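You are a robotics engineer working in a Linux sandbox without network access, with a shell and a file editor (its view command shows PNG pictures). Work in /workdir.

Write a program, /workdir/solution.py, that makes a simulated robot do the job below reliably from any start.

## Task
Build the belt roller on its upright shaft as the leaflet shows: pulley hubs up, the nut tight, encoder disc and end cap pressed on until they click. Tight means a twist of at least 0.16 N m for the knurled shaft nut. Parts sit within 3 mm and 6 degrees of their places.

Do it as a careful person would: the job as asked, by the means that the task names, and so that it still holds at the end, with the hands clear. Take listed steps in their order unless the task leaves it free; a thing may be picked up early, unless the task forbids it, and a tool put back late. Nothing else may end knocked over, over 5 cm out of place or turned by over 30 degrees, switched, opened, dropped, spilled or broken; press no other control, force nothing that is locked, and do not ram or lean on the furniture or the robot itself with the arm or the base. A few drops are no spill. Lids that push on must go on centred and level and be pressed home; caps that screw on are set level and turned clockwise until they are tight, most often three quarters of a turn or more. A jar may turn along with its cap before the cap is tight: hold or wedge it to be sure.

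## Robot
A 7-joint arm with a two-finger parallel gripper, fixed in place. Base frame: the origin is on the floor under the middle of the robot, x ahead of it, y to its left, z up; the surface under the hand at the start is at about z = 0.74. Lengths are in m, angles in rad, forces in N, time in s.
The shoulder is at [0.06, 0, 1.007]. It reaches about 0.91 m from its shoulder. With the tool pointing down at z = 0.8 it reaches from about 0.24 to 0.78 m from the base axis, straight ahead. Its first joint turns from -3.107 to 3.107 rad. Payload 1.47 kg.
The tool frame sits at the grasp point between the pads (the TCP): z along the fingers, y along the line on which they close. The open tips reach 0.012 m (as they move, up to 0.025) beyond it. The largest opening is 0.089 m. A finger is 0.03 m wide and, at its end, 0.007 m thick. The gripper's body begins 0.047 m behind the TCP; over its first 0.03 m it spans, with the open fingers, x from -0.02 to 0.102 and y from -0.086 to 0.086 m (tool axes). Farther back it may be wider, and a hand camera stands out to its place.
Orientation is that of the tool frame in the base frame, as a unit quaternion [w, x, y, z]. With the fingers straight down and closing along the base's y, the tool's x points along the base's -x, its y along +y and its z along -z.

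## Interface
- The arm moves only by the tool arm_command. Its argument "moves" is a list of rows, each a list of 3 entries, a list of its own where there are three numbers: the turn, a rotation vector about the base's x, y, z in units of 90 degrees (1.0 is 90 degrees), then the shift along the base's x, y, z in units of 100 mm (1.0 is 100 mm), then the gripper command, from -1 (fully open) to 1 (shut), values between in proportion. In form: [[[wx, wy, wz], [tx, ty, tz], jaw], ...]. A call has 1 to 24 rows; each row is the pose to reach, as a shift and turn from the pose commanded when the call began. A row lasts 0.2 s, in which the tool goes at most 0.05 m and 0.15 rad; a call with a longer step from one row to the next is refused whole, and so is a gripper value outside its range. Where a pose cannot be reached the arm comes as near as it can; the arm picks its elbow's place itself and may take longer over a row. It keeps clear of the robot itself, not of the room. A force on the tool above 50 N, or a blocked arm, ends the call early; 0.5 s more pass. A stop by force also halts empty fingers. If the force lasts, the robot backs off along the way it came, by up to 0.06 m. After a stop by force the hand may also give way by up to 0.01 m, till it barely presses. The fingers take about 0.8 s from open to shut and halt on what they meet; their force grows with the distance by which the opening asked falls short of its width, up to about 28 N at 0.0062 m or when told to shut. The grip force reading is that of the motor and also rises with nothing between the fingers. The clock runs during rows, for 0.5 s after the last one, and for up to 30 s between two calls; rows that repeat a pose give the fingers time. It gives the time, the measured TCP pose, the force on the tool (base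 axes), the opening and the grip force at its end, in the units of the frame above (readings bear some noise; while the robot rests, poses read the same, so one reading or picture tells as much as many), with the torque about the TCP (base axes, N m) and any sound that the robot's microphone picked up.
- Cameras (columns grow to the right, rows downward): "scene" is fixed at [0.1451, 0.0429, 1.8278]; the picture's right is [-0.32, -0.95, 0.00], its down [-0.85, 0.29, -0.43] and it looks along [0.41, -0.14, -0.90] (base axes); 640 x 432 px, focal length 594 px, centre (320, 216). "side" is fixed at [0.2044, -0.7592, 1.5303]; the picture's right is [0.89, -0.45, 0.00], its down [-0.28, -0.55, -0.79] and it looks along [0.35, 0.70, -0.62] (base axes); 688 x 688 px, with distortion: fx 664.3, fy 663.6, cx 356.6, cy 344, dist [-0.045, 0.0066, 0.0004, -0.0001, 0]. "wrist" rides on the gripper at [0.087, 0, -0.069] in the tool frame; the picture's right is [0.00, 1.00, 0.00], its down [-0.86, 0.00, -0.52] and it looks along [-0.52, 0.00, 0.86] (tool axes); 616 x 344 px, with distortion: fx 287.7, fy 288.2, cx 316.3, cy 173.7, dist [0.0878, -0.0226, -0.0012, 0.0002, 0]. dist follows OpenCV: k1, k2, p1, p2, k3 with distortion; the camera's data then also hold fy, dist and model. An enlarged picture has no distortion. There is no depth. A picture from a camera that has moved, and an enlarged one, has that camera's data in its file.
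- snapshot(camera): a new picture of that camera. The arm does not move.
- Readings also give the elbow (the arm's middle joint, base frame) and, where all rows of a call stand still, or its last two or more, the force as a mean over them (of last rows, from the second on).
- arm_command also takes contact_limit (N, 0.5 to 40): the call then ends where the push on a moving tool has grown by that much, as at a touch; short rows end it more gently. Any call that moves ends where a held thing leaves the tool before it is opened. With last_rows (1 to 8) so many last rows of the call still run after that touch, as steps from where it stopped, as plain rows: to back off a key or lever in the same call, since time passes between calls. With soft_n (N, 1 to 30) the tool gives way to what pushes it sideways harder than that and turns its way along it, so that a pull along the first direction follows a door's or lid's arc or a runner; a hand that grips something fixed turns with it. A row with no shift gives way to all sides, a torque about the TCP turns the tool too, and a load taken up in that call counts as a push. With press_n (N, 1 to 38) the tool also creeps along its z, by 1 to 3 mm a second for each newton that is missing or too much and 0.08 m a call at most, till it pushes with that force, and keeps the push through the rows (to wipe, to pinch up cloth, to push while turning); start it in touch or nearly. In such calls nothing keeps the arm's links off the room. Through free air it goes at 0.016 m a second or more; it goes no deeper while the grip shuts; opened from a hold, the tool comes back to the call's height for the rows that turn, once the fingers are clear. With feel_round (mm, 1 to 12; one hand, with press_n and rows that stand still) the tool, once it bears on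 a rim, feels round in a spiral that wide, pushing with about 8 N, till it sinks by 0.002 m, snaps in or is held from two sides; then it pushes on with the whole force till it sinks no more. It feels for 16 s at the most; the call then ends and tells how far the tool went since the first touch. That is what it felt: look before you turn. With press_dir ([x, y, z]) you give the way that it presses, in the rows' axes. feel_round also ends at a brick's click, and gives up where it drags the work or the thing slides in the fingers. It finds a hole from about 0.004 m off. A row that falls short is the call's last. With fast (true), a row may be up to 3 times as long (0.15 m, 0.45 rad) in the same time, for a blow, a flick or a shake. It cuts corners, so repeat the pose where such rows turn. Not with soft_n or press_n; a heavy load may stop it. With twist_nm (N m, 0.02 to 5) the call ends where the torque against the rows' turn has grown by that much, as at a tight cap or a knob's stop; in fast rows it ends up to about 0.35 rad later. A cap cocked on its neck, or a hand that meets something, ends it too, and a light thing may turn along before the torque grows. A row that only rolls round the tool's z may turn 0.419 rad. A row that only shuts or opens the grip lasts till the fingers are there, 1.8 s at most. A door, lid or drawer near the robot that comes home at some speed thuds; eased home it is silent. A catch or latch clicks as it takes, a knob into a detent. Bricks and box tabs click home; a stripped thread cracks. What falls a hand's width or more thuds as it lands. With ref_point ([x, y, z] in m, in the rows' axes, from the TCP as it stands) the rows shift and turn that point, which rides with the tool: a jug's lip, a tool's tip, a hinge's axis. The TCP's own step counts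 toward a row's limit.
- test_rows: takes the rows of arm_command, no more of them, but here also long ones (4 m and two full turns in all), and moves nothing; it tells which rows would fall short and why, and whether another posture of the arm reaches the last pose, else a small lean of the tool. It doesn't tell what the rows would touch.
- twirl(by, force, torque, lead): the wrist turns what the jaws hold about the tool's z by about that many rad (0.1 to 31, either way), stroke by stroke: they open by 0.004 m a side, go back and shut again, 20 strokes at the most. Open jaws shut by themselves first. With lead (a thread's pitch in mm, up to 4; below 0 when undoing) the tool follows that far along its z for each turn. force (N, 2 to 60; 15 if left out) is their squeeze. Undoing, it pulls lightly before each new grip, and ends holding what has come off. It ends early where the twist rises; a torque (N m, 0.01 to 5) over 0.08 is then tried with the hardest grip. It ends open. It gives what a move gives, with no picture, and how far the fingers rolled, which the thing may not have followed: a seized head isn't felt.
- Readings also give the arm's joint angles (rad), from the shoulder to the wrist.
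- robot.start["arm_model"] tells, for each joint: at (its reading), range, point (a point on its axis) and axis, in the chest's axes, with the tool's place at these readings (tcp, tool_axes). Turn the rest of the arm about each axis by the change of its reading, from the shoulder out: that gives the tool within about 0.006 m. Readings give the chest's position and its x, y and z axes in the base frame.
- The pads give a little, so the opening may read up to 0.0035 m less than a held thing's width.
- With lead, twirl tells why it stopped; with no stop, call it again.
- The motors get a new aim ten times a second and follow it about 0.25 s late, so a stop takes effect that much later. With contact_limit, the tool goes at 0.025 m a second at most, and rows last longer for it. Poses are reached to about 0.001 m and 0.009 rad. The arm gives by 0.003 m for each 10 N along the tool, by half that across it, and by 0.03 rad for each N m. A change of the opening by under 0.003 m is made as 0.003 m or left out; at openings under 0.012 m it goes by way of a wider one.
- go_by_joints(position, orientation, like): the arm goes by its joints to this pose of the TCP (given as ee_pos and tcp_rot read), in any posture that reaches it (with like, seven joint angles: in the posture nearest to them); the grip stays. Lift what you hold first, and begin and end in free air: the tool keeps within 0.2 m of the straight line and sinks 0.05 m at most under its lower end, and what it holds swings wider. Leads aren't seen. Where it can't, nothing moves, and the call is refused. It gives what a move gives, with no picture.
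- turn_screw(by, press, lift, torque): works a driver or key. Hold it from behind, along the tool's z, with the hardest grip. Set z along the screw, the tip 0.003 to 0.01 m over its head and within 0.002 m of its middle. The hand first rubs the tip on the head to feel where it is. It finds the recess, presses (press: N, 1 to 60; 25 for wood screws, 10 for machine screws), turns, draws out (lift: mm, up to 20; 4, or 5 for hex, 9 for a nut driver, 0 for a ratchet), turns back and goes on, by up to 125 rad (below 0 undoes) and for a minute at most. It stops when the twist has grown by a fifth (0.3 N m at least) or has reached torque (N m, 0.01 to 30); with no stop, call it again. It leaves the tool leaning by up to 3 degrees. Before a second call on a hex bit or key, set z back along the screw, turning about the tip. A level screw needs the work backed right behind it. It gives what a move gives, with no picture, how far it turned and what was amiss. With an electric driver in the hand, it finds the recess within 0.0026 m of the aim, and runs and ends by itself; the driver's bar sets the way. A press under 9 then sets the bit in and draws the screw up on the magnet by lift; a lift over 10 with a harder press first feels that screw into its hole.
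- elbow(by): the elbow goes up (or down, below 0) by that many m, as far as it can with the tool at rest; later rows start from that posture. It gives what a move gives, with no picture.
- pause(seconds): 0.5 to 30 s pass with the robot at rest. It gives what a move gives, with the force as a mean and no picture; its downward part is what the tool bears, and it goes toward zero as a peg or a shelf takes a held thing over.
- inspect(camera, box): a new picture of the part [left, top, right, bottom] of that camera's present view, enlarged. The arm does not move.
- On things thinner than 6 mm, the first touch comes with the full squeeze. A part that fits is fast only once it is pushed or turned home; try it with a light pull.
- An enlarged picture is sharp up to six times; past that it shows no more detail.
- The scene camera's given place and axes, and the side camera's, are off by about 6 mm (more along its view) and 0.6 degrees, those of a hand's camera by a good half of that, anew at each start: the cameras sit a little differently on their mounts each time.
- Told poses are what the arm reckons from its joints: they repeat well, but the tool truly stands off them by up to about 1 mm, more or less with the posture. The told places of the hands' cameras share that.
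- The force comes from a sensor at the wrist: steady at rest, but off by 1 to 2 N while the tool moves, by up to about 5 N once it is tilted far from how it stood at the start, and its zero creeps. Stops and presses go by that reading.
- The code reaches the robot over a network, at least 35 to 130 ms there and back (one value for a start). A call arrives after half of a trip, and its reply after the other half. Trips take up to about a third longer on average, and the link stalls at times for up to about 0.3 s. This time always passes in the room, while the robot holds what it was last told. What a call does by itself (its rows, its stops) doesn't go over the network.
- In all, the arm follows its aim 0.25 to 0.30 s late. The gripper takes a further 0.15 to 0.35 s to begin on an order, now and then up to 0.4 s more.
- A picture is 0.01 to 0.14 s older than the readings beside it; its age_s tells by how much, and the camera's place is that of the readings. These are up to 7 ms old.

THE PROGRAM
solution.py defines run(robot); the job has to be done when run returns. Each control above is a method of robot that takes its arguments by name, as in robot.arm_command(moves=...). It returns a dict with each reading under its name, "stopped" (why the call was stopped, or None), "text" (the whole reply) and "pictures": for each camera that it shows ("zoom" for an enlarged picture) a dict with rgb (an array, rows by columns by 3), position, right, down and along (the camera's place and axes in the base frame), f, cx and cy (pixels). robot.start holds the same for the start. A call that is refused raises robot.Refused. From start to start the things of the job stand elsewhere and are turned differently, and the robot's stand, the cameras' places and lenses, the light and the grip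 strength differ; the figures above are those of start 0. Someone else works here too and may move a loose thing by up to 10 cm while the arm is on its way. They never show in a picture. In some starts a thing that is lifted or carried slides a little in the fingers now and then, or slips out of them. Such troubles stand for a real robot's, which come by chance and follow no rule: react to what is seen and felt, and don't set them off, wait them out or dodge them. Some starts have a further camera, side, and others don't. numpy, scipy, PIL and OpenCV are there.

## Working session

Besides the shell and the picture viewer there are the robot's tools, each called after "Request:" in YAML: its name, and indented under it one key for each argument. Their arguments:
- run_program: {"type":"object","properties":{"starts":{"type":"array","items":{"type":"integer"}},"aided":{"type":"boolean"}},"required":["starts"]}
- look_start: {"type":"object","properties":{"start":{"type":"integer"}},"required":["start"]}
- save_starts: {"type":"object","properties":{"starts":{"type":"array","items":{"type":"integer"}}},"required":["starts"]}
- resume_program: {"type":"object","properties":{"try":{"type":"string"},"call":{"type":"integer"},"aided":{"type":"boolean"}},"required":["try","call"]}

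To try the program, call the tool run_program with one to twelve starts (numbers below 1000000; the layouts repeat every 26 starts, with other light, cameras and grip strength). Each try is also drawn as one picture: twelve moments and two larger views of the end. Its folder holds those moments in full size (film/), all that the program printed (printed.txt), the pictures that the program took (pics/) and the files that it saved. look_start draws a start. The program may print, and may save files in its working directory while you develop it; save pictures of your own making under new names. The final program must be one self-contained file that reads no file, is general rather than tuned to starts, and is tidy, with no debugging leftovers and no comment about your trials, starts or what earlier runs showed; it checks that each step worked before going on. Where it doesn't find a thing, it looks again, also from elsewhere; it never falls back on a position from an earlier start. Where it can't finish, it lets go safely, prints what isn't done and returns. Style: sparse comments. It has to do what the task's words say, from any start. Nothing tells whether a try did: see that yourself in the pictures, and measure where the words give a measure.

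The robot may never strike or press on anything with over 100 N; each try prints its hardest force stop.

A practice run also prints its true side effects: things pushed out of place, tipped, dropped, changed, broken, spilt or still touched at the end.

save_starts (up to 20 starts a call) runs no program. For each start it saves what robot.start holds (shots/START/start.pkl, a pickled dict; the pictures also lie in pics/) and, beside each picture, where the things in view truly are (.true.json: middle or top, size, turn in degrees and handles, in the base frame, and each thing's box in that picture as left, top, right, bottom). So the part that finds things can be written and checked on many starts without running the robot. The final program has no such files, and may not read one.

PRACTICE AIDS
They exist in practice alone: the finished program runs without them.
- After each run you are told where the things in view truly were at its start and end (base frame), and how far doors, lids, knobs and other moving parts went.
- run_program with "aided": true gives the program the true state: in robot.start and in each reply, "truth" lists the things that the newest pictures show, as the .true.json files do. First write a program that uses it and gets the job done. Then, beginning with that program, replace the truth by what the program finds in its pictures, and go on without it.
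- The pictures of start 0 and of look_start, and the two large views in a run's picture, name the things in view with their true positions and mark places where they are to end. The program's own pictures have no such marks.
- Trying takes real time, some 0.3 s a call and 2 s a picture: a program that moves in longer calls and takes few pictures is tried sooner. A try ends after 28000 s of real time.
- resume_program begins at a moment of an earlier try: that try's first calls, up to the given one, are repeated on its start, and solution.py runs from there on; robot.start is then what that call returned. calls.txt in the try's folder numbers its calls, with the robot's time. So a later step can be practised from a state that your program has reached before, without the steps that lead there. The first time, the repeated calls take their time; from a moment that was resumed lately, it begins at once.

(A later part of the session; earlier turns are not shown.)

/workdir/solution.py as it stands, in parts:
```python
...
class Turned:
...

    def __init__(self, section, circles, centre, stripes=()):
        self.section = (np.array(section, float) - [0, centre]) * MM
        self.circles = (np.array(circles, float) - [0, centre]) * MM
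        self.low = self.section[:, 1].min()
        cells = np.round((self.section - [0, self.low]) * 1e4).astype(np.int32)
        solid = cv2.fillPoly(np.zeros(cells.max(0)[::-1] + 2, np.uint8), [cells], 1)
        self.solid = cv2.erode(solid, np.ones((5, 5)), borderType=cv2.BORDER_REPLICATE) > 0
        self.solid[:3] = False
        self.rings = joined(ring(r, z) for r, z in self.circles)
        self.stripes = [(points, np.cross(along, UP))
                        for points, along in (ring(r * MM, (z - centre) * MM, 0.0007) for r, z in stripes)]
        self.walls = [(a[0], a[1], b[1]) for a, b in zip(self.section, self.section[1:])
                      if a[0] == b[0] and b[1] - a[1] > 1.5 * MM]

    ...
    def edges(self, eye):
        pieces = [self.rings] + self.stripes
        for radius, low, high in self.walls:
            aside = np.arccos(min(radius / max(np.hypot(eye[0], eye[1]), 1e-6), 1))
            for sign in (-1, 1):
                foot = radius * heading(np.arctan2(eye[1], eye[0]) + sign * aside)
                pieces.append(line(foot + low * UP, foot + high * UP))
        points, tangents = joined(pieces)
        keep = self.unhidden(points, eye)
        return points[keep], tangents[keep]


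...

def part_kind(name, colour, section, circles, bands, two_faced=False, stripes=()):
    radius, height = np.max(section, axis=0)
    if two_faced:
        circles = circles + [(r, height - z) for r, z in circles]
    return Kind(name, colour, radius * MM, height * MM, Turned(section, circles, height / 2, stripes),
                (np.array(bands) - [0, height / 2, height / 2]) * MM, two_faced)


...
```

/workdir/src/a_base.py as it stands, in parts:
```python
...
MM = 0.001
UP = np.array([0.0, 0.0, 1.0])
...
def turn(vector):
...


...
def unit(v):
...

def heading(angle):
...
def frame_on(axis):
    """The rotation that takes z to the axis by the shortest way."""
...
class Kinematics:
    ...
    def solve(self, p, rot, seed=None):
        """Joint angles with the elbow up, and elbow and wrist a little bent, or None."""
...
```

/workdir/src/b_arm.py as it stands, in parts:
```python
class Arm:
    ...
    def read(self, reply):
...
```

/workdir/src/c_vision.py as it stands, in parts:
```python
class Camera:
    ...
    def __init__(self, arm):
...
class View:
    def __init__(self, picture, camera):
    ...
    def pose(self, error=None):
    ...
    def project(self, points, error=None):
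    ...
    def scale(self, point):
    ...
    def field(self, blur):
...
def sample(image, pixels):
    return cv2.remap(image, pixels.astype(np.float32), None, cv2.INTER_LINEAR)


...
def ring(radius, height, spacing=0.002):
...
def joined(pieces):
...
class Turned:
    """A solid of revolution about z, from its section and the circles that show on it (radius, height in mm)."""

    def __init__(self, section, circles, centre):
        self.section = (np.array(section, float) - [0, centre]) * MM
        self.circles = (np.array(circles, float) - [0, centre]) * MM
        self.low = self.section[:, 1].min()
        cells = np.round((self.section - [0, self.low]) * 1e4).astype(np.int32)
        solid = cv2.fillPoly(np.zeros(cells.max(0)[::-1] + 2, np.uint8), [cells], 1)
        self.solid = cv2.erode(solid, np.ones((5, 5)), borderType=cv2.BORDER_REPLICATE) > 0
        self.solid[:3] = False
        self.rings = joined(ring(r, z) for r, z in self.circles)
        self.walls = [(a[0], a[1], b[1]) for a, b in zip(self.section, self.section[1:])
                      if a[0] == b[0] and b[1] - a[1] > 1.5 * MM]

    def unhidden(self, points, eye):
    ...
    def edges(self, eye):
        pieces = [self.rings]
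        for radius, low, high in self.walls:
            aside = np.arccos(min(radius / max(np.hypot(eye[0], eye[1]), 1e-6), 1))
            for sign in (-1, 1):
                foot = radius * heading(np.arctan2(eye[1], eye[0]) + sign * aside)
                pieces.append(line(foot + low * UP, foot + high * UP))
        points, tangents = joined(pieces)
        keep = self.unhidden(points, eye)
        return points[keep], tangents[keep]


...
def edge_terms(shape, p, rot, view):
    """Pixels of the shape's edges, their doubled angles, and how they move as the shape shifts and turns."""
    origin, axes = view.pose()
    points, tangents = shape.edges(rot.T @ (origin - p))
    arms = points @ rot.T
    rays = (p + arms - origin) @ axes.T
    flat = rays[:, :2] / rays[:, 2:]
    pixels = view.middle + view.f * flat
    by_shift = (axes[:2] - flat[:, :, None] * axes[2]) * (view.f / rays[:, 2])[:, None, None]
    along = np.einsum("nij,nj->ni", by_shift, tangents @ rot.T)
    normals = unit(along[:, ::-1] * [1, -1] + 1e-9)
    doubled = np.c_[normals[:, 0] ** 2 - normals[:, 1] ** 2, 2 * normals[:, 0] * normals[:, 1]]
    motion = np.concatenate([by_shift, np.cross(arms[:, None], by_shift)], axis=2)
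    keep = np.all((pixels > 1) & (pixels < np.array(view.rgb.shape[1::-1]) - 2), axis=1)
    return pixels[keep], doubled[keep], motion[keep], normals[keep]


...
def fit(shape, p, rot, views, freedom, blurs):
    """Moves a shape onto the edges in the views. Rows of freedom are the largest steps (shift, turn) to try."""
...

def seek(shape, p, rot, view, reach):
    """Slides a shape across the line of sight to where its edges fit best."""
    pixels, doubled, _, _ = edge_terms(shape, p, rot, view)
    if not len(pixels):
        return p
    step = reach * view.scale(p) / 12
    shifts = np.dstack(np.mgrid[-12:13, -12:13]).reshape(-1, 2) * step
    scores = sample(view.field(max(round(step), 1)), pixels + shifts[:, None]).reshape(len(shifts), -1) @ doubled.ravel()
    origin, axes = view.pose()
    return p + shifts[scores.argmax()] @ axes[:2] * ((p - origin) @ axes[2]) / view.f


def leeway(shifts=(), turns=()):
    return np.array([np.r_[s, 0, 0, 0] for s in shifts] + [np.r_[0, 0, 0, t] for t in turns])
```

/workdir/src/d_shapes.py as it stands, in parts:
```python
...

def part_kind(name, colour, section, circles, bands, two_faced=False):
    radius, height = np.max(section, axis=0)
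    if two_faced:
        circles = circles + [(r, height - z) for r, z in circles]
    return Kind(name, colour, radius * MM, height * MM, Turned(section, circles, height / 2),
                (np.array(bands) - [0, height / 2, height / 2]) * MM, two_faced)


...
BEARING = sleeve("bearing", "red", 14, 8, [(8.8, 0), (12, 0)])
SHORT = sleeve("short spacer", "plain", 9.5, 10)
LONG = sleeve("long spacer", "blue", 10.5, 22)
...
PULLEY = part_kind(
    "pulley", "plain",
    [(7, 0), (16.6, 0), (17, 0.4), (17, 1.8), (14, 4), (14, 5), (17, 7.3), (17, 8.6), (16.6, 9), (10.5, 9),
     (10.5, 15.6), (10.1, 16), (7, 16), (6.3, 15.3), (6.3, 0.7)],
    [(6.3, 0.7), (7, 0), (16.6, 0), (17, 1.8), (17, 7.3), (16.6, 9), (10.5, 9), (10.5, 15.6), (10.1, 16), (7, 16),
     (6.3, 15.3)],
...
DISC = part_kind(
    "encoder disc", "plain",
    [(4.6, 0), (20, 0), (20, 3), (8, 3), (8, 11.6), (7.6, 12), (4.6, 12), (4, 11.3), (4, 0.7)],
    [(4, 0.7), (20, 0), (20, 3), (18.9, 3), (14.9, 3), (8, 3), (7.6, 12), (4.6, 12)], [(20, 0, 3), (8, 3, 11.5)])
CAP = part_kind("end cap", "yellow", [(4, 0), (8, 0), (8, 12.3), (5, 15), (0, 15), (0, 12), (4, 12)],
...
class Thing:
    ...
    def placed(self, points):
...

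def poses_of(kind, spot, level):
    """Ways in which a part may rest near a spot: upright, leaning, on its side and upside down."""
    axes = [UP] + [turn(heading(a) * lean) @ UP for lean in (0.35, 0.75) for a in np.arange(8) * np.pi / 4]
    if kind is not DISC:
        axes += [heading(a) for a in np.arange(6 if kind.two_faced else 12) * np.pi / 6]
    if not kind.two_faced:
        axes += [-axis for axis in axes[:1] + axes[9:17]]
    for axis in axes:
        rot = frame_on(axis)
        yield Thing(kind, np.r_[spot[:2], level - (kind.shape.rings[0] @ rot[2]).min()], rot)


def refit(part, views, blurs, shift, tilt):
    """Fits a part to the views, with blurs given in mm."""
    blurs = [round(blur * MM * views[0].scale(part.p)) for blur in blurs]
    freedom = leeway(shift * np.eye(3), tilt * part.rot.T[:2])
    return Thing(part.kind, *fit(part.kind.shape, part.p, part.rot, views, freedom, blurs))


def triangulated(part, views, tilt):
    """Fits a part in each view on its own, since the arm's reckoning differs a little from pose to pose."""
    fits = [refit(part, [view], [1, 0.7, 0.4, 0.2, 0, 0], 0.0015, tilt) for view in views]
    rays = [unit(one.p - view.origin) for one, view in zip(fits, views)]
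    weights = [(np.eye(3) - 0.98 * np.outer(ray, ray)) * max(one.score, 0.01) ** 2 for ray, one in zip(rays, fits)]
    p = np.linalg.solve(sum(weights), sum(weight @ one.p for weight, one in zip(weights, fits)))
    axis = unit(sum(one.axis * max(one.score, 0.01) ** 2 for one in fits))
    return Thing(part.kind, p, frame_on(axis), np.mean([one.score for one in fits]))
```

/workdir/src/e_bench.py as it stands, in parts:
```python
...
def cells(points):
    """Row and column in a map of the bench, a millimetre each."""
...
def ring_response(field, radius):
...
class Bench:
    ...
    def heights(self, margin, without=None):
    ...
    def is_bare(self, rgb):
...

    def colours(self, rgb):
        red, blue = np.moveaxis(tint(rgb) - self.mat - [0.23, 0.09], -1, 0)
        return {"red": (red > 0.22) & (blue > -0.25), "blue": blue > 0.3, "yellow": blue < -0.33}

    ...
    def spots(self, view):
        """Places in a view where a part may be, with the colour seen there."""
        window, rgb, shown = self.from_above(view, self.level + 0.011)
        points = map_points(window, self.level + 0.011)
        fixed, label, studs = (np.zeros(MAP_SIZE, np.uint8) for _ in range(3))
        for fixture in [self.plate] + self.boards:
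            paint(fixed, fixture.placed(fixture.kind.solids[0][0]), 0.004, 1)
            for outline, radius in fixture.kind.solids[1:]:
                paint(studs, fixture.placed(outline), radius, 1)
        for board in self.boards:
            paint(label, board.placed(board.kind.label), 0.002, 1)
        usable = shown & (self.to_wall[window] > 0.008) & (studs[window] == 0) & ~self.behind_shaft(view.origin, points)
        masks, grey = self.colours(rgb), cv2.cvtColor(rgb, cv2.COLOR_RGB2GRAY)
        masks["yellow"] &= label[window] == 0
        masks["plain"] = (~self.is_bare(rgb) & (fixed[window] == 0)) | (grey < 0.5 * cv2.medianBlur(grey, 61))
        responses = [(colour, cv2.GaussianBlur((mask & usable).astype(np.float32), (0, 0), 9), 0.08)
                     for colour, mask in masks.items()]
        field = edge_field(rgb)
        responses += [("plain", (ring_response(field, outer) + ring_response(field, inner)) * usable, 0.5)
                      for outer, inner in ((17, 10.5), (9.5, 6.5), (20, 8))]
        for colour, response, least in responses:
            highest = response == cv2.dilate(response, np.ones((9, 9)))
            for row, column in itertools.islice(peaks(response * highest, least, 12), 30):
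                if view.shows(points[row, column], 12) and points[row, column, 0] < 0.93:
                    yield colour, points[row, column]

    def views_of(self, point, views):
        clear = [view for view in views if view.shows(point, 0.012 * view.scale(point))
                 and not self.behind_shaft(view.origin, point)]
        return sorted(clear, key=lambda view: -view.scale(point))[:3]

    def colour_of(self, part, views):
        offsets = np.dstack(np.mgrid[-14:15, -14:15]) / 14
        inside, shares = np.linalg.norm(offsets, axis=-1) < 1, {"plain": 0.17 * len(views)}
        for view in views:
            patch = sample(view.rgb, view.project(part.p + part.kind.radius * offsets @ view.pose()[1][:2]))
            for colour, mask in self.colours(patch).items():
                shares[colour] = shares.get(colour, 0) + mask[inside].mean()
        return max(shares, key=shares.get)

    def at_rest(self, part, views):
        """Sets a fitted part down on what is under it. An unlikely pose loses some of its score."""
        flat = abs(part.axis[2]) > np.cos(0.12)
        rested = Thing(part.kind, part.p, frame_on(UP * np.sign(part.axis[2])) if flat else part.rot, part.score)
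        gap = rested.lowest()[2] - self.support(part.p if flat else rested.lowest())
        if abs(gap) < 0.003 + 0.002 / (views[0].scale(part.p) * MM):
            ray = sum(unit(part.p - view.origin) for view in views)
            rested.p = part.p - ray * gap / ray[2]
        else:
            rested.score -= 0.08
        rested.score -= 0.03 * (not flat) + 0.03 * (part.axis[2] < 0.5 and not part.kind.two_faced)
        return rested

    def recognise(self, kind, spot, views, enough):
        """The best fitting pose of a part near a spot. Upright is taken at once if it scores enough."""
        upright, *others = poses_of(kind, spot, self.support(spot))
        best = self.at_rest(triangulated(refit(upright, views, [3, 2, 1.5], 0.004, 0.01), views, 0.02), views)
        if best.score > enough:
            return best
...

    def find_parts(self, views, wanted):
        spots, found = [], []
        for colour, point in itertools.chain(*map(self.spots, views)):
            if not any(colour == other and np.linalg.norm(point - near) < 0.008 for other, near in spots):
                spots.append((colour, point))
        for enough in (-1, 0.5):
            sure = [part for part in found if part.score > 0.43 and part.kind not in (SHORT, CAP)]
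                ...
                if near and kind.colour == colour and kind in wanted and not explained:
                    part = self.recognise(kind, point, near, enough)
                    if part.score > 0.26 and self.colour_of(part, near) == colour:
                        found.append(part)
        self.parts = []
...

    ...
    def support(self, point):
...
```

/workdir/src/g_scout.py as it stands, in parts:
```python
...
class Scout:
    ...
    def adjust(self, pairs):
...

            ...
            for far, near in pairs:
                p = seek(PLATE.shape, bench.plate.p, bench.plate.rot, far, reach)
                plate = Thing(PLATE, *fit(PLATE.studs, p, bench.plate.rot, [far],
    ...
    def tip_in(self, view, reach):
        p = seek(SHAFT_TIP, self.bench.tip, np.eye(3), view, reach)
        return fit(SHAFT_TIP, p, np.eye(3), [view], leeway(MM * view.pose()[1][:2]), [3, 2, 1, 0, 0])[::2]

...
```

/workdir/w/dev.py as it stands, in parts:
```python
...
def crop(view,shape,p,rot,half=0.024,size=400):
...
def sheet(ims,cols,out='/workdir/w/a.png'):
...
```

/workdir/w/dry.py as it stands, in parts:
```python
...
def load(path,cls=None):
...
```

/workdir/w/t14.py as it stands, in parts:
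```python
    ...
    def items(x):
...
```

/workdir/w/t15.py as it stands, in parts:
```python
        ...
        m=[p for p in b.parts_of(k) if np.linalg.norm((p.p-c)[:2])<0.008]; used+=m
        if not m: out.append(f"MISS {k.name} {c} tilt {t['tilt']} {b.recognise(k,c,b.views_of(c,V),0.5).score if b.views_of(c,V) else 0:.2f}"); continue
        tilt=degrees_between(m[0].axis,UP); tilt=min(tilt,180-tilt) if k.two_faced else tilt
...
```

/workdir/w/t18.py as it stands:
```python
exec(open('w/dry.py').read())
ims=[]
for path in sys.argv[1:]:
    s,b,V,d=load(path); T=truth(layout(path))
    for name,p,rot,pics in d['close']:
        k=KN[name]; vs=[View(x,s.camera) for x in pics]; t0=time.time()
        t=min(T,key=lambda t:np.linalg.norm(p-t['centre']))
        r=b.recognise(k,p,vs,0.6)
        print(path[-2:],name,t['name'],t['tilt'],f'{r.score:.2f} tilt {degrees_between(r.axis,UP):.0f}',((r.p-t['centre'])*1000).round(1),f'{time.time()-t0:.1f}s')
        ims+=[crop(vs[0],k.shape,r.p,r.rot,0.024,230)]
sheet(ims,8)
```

View /workdir/w/a.png

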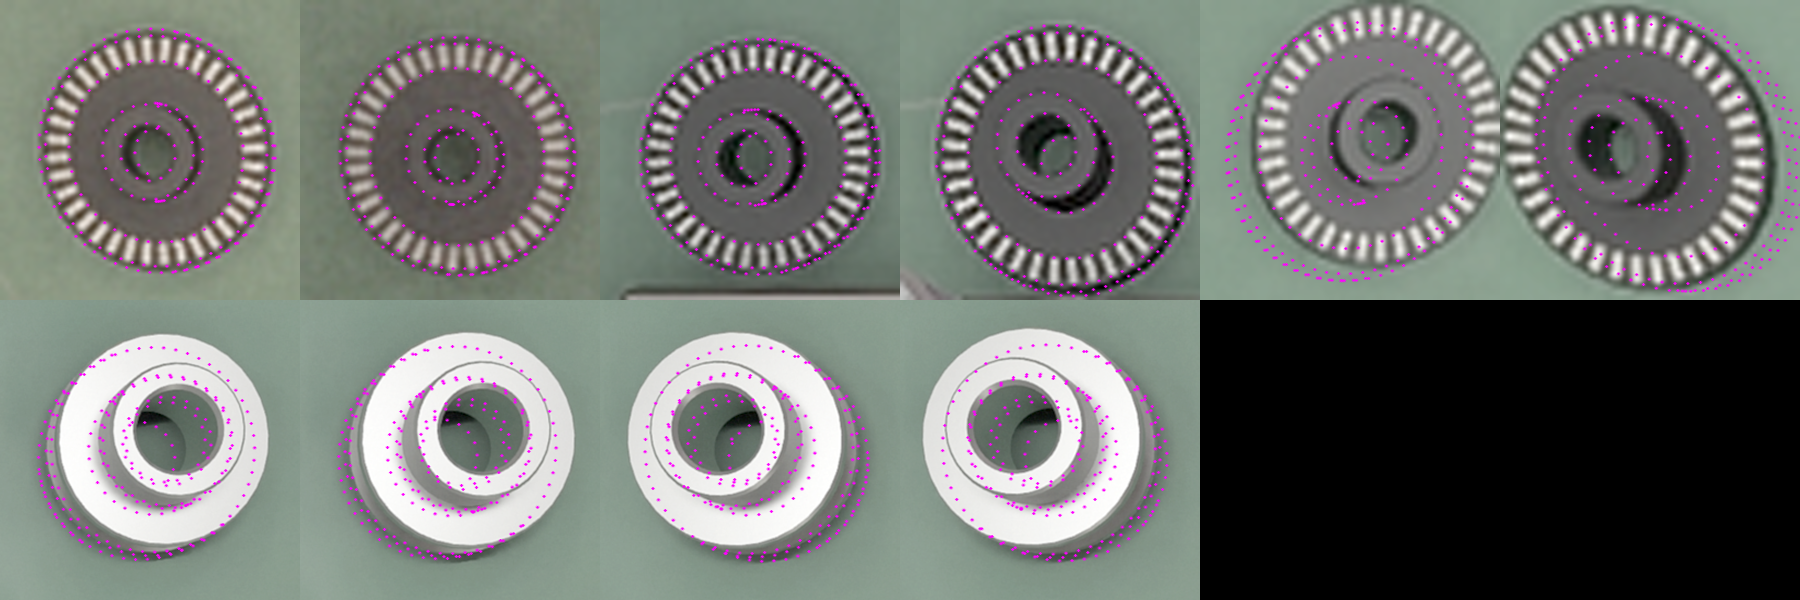

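```bash
cd /workdir && python - <<'E'
p='/workdir/src/c_vision.py'; s=open(p).read()
s=s.replace("    def __init__(self, section, circles, centre):","    def __init__(self, section, circles, centre, stripes=()):")
s=s.replace('''        self.rings = joined(ring(r, z) for r, z in self.circles)
''','''        self.rings = joined(ring(r, z) for r, z in self.circles)
        self.stripes = [(points, np.cross(along, UP))
                        for points, along in (ring(r * MM, (z - centre) * MM) for r, z in stripes)]
''')
s=s.replace("        pieces = [self.rings]\n","        pieces = [self.rings] + self.stripes\n")
a=s.index("def seek"); b=s.index("def leeway")
s=s[:a]+'''def seek(shape, p, rot, view, reach):
    """Slides a shape across the line of sight to where its edges fit best: that place and its score."""
    pixels, doubled, _, _ = edge_terms(shape, p, rot, view)
    if not len(pixels):
        return p, 0.0
    step = reach * view.scale(p) / 12
    shifts = np.dstack(np.mgrid[-12:13, -12:13]).reshape(-1, 2) * step
    responses = sample(view.field(max(round(step), 1)), pixels + shifts[:, None])
    scores = responses.reshape(len(shifts), -1) @ doubled.ravel() / max(len(pixels), 30)
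    origin, axes = view.pose()
    return p + shifts[scores.argmax()] @ axes[:2] * ((p - origin) @ axes[2]) / view.f, scores.max()


'''+s[b:]
open(p,'w').write(s)
p='/workdir/src/g_scout.py'; s=open(p).read()
s=s.replace("bench.plate.rot, far, reach)","bench.plate.rot, far, reach)[0]").replace("np.eye(3), view, reach)","np.eye(3), view, reach)[0]")
open(p,'w').write(s)
p='/workdir/src/d_shapes.py'; s=open(p).read()
s=s.replace(", two_faced=False):",", two_faced=False, stripes=()):").replace("Turned(section, circles, height / 2)","Turned(section, circles, height / 2, stripes)")
s=s.replace("""(20, 3), (18.9, 3), (14.9, 3), (8, 3), (7.6, 12), (4.6, 12)], [(20, 0, 3), (8, 3, 11.5)])""","""(20, 3), (14.9, 3), (8, 3), (7.6, 12), (4.6, 12)], [(20, 0, 3), (8, 3, 11.5)],
    stripes=[(16.2, 3), (17.6, 3)])""")
s=s.replace('"short spacer", "plain"','"short spacer", "dark"').replace('"encoder disc", "plain"','"encoder disc", "dark"')
a=s.index("def poses_of")
s=s[:a]+'''def poses_of(kind, spot, level):
    """Ways in which a part may rest near a spot: upright, leaning, on its side and upside down."""
    tilts = [(0, 1), (15, 8), (30, 12), (46, 16)] + [(90, 24)] * (kind is not DISC)
    tilts += [(140, 12), (160, 8), (180, 1)] * (not kind.two_faced)
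    for tilt, count in tilts:
        for k in range(count // 2 if tilt == 90 and kind.two_faced else count):
            rot = turn(heading(2 * np.pi * k / count) * np.radians(tilt))
            yield Thing(kind, np.r_[spot[:2], level - (kind.shape.rings[0] @ rot[2]).min()], rot)


def refit(part, view, shift, tilt):
    blurs = [round(blur * MM * view.scale(part.p)) for blur in (0.7, 0.5, 0.3, 0.15, 0, 0)]
    freedom = leeway(shift * np.eye(3), tilt * part.rot.T[:2])
    return Thing(part.kind, *fit(part.kind.shape, part.p, part.rot, [view], freedom, blurs))


def triangulated(fits, views):
    """Joins fits made in single views; the arm's reckoning differs a little from one to the next."""
    trust = [max(one.score, 0.01) ** 2 for one in fits]
    rays = [unit(one.p - view.origin) for one, view in zip(fits, views)]
    across = [np.eye(3) - 0.98 * np.outer(ray, ray) for ray in rays]
    p = np.linalg.solve(np.average(across, 0, trust), np.average([a @ one.p for a, one in zip(across, fits)], 0, trust))
    misses = [np.linalg.norm(a @ (one.p - p)) for a, one in zip(across, fits)]
    score = np.mean([one.score * np.exp(-(miss / 0.004) ** 2) for one, miss in zip(fits, misses)])
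    return Thing(fits[0].kind, p, frame_on(unit(np.average([one.axis for one in fits], 0, trust))), score)
'''
open(p,'w').write(s)
p='/workdir/src/e_bench.py'; s=open(p).read()
a=s.index("    def recognise"); b=s.index("    def find_parts")
s=s[:a]+'''    def recognise(self, kind, spot, views, reach, poses=None):
        """The best fitting pose of a part near a spot, out of the first so many that it may have."""
        guesses = []
        for guess in itertools.islice(poses_of(kind, spot, self.support(spot)), poses):
            places, scores = zip(*(seek(kind.shape, guess.p, guess.rot, view, reach) for view in views))
            guesses.append((sum(scores), places, guess.rot))
        found = []
        for _, places, rot in guesses[:1] + sorted(guesses[1:], key=lambda guess: -guess[0])[:4]:
            fits = [refit(Thing(kind, p, rot), view, 0.0015, 0.1 if found else 0.01) for p, view in zip(places, views)]
            found.append(self.at_rest(triangulated(fits, views), views))
        return max(found, key=lambda part: part.score)

'''+s[b:]
a=s.index("    def colour_of"); b=s.index("    def at_rest")
s=s[:a]+'''    def has_its_colour(self, part, views):
        offsets = np.dstack(np.mgrid[-14:15, -14:15]) / 14
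        inside, shares = np.linalg.norm(offsets, axis=-1) < 1, {}
        for view in views:
            patch = sample(view.rgb, view.project(part.p + part.kind.radius * offsets @ view.pose()[1][:2]))
            for colour, mask in self.colours(patch, view).items():
                shares[colour] = shares.get(colour, 0) + mask[inside].mean() / len(views)
        strongest = max(("red", "blue", "yellow"), key=shares.get)
        if shares[strongest] > 0.17:
            return part.kind.colour == strongest
        return part.kind.colour == ("dark" if shares["dark"] > 0.4 else "plain")

'''+s[b:]
s=s.replace('''    def colours(self, rgb):
''','''    def colours(self, rgb, view):
''').replace('''"yellow": blue < -0.33}''','''"yellow": blue < -0.33,
                "dark": rgb[..., 1] < 0.8 * np.median(view.rgb[::4, ::4, 1])}''')
a=s.index("        masks, grey = "); b=s.index("        responses = [(colour")
s=s[:a]+'''        masks = self.colours(rgb, view)
        masks["yellow"] &= label[window] == 0
        masks["plain"] = ~self.is_bare(rgb) & (fixed[window] == 0)
'''+s[b:]
s=s.replace('''        responses += [("plain", (ring_response(field, outer) + ring_response(field, inner)) * usable, 0.5)
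                      for outer, inner in ((17, 10.5), (9.5, 6.5), (20, 8))]''','''        responses += [(colour, (ring_response(field, outer) + ring_response(field, inner)) * usable, 0.5)
                      for colour, outer, inner in (("plain", 17, 10.5), ("dark", 9.5, 6.5), ("red", 12, 8.8))]''')
s=s.replace("for enough in (-1, 0.5):","for poses in (1, None):").replace("self.recognise(kind, point, near, enough)","self.recognise(kind, point, near, 0.01, poses)").replace("self.colour_of(part, near) == colour","self.has_its_colour(part, near)")
open(p,'w').write(s)
E
sed -i 's/r=b.recognise(k,p,vs,0.6)/r=b.recognise(k,p,vs,0.008)/' w/t18.py; sed -i 's/b.views_of(c,V),0.5)/b.views_of(c,V),0.01)/' w/t15.py
python w/t18.py runs/024_start* > w/o1.txt & python w/t15.py runs/023_start* runs/024_start*; wait; cat w/o1.txt
```

```text
s/023_start0 13 60s ['MISS encoder disc [0.515 0.075 0.746] tilt 0 0.24'] [0.1  0.63]
/023_start27 14 53s ['encoder disc 0.29 tilt 0/0'] [0.09 0.3 ]
/023_start29 14 58s ['short spacer 0.45 tilt 43/39', 'MISS encoder disc [0.772 0.22  0.746] tilt 0 0.20', 'FALSE encoder disc [0.7   0.634 0.76 ] 0.61 0.57'] [0.09 0.27]
/024_start80 13 66s ['MISS short spacer [0.606 0.021 0.749] tilt 90 0.46', 'pulley 0.46 tilt 29/30', 'MISS encoder disc [0.525 0.016 0.746] tilt 0 0.23', 'FALSE short spacer [0.634 0.066 0.76 ] 0.55 0.43'] [0.12 0.33]
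/024_start86 14 61s ['MISS short spacer [ 0.523 -0.139  0.745] tilt 0 0.46', 'nut 0.39 tilt 51/49', 'MISS encoder disc [ 0.499 -0.197  0.746] tilt 0 0.22', 'FALSE short spacer [ 0.298 -0.178  0.75 ] 0.66 0.14', 'FALSE encoder disc [ 0.296 -0.065  0.749] 0.47 -0.85'] [0.11 0.29]
/024_start89 14 65s ['long spacer 0.42 tilt 89/90', 'pulley 0.45 tilt 24/24', 'MISS encoder disc [0.493 0.419 0.746] tilt 0 0.29', 'FALSE encoder disc [0.39  0.635 0.76 ] 0.48 0.58'] [0.12 0.35]
/024_start91 13 62s ['bearing 0.47 tilt 32/31', 'MISS encoder disc [0.664 0.4   0.746] tilt 0 0.22'] [0.09 0.27]
/024_start97 13 56s ['short spacer 0.38 tilt 12/43', 'MISS pulley [0.616 0.027 0.755] tilt 27 0.39', 'nut 0.52 tilt 0/14', 'encoder disc 0.29 tilt 0/0'] [0.11 0.36]
/024_start99 14 70s ['MISS short spacer [ 0.734 -0.053  0.745] tilt 0 0.48', 'MISS encoder disc [0.865 0.291 0.746] tilt 0 0.20', 'FALSE short spacer [0.618 0.057 0.75 ] 0.50 0.16', 'FALSE encoder disc [0.575 0.592 0.751] 0.38 0.51'] [0.1  0.37]
80 nut knurled shaft nut 0 0.55 tilt 0 [ 0.8 -0.5  0.3] 0.3s
80 pulley belt pulley 0 0.64 tilt 0 [ 0.9 -0.8 -0.2] 0.5s
80 encoder disc short spacer 90 0.03 tilt 148 [-2.4 20.5 18.3] 0.4s
86 pulley belt pulley 0 0.62 tilt 0 [-1.2 -1.9 -0.1] 0.5s
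86 end cap shaft end cap 0 0.85 tilt 0 [-1.3 -2.   0.4] 0.2s
86 long spacer long spacer 0 0.71 tilt 0 [-1.1 -2.8 -0.1] 0.3s
86 bearing ball bearing 0 0.44 tilt 0 [-1.1 -1.6 -0.1] 0.4s
86 short spacer short spacer 0 0.59 tilt 0 [-0.7 -1.7 -0.1] 0.2s
86 nut knurled shaft nut 49 0.43 tilt 49 [-1.1 -1.7  2.2] 0.3s
89 bearing ball bearing 0 0.54 tilt 0 [-1.2  0.4  0.5] 0.4s
89 end cap shaft end cap 0 0.79 tilt 0 [-0.   0.4  1. ] 0.2s
89 pulley belt pulley 0 0.62 tilt 0 [-0.9  0.7  0.5] 0.5s
89 nut knurled shaft nut 0 0.48 tilt 0 [-1.  -0.5  1. ] 0.3s
91 long spacer long spacer 0 0.61 tilt 0 [1.4 0.3 0.2] 0.3s
91 pulley belt pulley 0 0.59 tilt 0 [2.1 1.3 0.2] 0.5s
91 bearing ball bearing 0 0.53 tilt 0 [2.3 0.4 0.2] 0.4s
91 nut knurled shaft nut 0 0.50 tilt 0 [2.3 1.  0.7] 0.3s
91 bearing ball bearing 31 0.54 tilt 31 [ 1.6 -0.   0.6] 0.4s
91 short spacer short spacer 0 0.50 tilt 0 [ 1.4 -0.2  0.2] 0.2s
97 pulley belt pulley 0 0.49 tilt 0 [-1.5  0.  -0.1] 0.5s
99 nut knurled shaft nut 0 0.54 tilt 0 [-0.5 -1.4  0.2] 0.3s
```

```bash
cd /workdir && python - <<'E'
p='/workdir/src/c_vision.py'; s=open(p).read()
s=s.replace('''    motion = np.concatenate(''','''    slant = (np.arctan2(doubled[:, 1], doubled[:, 0]) * 3 / np.pi + 6).astype(int) % 6
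    weights = 1 / (np.bincount(slant)[slant] + len(slant) / 24)
    doubled *= (weights / weights.mean())[:, None]
    motion = np.concatenate(''')
s=s.replace('''    """Pixels of the shape's edges, their doubled angles, and how they move as the shape shifts and turns."""''',
'''    """Pixels of the shape's edges, their doubled angles (all slants weighing alike), their motion and normals."""''')
s=s.replace('''    responses = sample(view.field(max(round(step), 1)), pixels + shifts[:, None])
    scores = responses.reshape(len(shifts), -1) @ doubled.ravel() / max(len(pixels), 30)''','''    grid = pixels[::2].astype(np.float32) + shifts[:, None].astype(np.float32)
    responses = sample(view.field(max(round(step), 1)), grid).reshape(len(shifts), -1)
    scores = responses @ doubled[::2].ravel().astype(np.float32) / max(len(pixels) / 2, 15)''')
s=s.replace("pixels.astype(np.float32), None","pixels.astype(np.float32, copy=False), None")
open(p,'w').write(s)
p='/workdir/src/e_bench.py'; s=open(p).read()
s=s.replace('''        masks["plain"] = ~self.is_bare(rgb) & (fixed[window] == 0)
''','''        masks["dark"] &= ~self.is_bare(rgb)
        masks["plain"] = ~self.is_bare(rgb) & (fixed[window] == 0)
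''')
s=s.replace("and points[row, column, 0] < 0.93:","and 0.33 < points[row, column, 0] < 0.93:")
s=s.replace("(self.to_wall[window] > 0.008)","(self.to_wall[window] > 0.012)")
s=s.replace("-view.scale(point))[:3]","-view.scale(point))[:2]")
s=s.replace('''        spots, found = [], []
        for colour, point in itertools''','''        spots, found, self.parts = [], [], []
        fixed = self.heights(0)
        for colour, point in itertools''')
s=s.replace('''                    if part.score > 0.26 and self.has_its_colour(part, near):
                        found.append(part)
        self.parts = []
''','''                    part.score *= 1.6 if kind is DISC else 1
                    points = part.placed(kind.shape.rings[0])
                    sunk = np.mean(fixed[tuple(cells(points).T)] > points[:, 2] + 0.004)
                    if part.score > 0.26 and sunk < 0.1 and self.has_its_colour(part, near):
                        found.append(part)
''')
open(p,'w').write(s)
E
export OMP_NUM_THREADS=1 OPENBLAS_NUM_THREADS=1; python w/t15.py runs/023_start* runs/024_start80 > w/o1.txt & python w/t15.py runs/024_start{86,89,91,97,99}; wait; cat w/o1.txt
```

```text
/024_start86 14 17s ['nut 0.38 tilt 51/49', 'encoder disc 0.35 tilt 0/0'] [0.11 0.28]
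/024_start89 13 21s ['long spacer 0.41 tilt 89/90', 'MISS pulley [0.686 0.049 0.754] tilt 24 0.41', 'short spacer 0.39 tilt 0/0', 'encoder disc 0.34 tilt 0/0'] [0.12 0.35]
/024_start91 14 16s ['short spacer 0.36 tilt 15/0', 'bearing 0.47 tilt 32/31', 'encoder disc 0.35 tilt 0/0', 'end cap 0.64 tilt 168/0'] [0.09 0.25]
/024_start97 13 19s ['short spacer 0.38 tilt 37/43', 'MISS pulley [0.616 0.027 0.755] tilt 27 0.39', 'nut 0.54 tilt 0/14'] [0.11 0.36]
/024_start99 14 14s ['short spacer 0.40 tilt 0/0', 'encoder disc 0.41 tilt 143/0'] [0.1  0.37]
s/023_start0 14 15s ['encoder disc 0.38 tilt 0/0'] [0.1 0.6]
/023_start27 14 16s [] [0.09 0.3 ]
/023_start29 14 19s ['short spacer 0.43 tilt 41/39', 'encoder disc 0.34 tilt 180/0'] [0.1  0.27]
/024_start80 14 19s ['short spacer 0.44 tilt 90/90', 'pulley 0.46 tilt 29/30', 'encoder disc 0.40 tilt 0/0'] [0.12 0.32]
```

```bash
cd /workdir && cat > w/t16.py <<'E'
exec(open('w/dry.py').read())
ims=[]
for path,c in [('runs/024_start89',(0.686,0.049,0.754)),('runs/024_start97',(0.616,0.027,0.755))]:
    s,b,V,d=load(path); c=np.array(c); fixed=b.heights(0)
    for v in V:
        for col,p in b.spots(v):
            if np.linalg.norm((p-c)[:2])<0.025:
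                near=b.views_of(p,V)
                if col=='plain' and near:
                    r=b.recognise(PULLEY,p,near,0.01); pts=r.placed(PULLEY.shape.rings[0])
                    print(col,((p-c)*1000).round(),r.score,((r.p-c)*1000).round(),r.axis,b.has_its_colour(r,near),np.mean(fixed[tuple(cells(pts).T)] > pts[:, 2] + 0.004))
                else: print(col,((p-c)*1000).round(),len(near))
    near=b.views_of(c,V); r=b.recognise(PULLEY,c,near,0.01)
    for v in near: ims.append(crop(v,PULLEY.shape,r.p,r.rot,0.035,300))
sheet(ims,4)
E
python w/t16.py
```

```text
plain [ 3.  1. -2.] 0.4851461235200931 [-1.  0.  0.] [0.3841 0.0074 0.9233] False 0.0
dark [ 1. -0. -2.] 2
plain [ 3. -0. -2.] 0.4848704782282016 [-1.  0.  0.] [0.3801 0.0082 0.9249] False 0.0
dark [ 3.  5. -2.] 2
red [ 1.  4. -2.] 2
dark [-1.  1. -2.] 2
plain [ 3. -0. -2.] 0.4848704782282016 [-1.  0.  0.] [0.3801 0.0082 0.9249] False 0.0
plain [ 3. -2. -2.] 0.48546786869036695 [-1.  0.  0.] [0.386  0.0076 0.9225] False 0.0
dark [ 3. -2. -2.] 2
red [ 5. -3. -2.] 2
dark [-1. -4. -4.] 2
plain [ 0. -7. -4.] 0.3964905060152186 [-0. -0. -1.] [ 0.001  -0.4197  0.9077] False 0.0
plain [ 0.  1. -4.] 0.3960929361842549 [-0. -0. -1.] [ 0.0009 -0.4208  0.9072] False 0.0
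dark [-1.  1. -4.] 2
dark [ 2.  1. -4.] 2
plain [ 0. -5. -4.] 0.3949203406207271 [-0. -0. -1.] [ 0.0013 -0.416   0.9094] False 0.0
dark [-1. -7. -4.] 2
```

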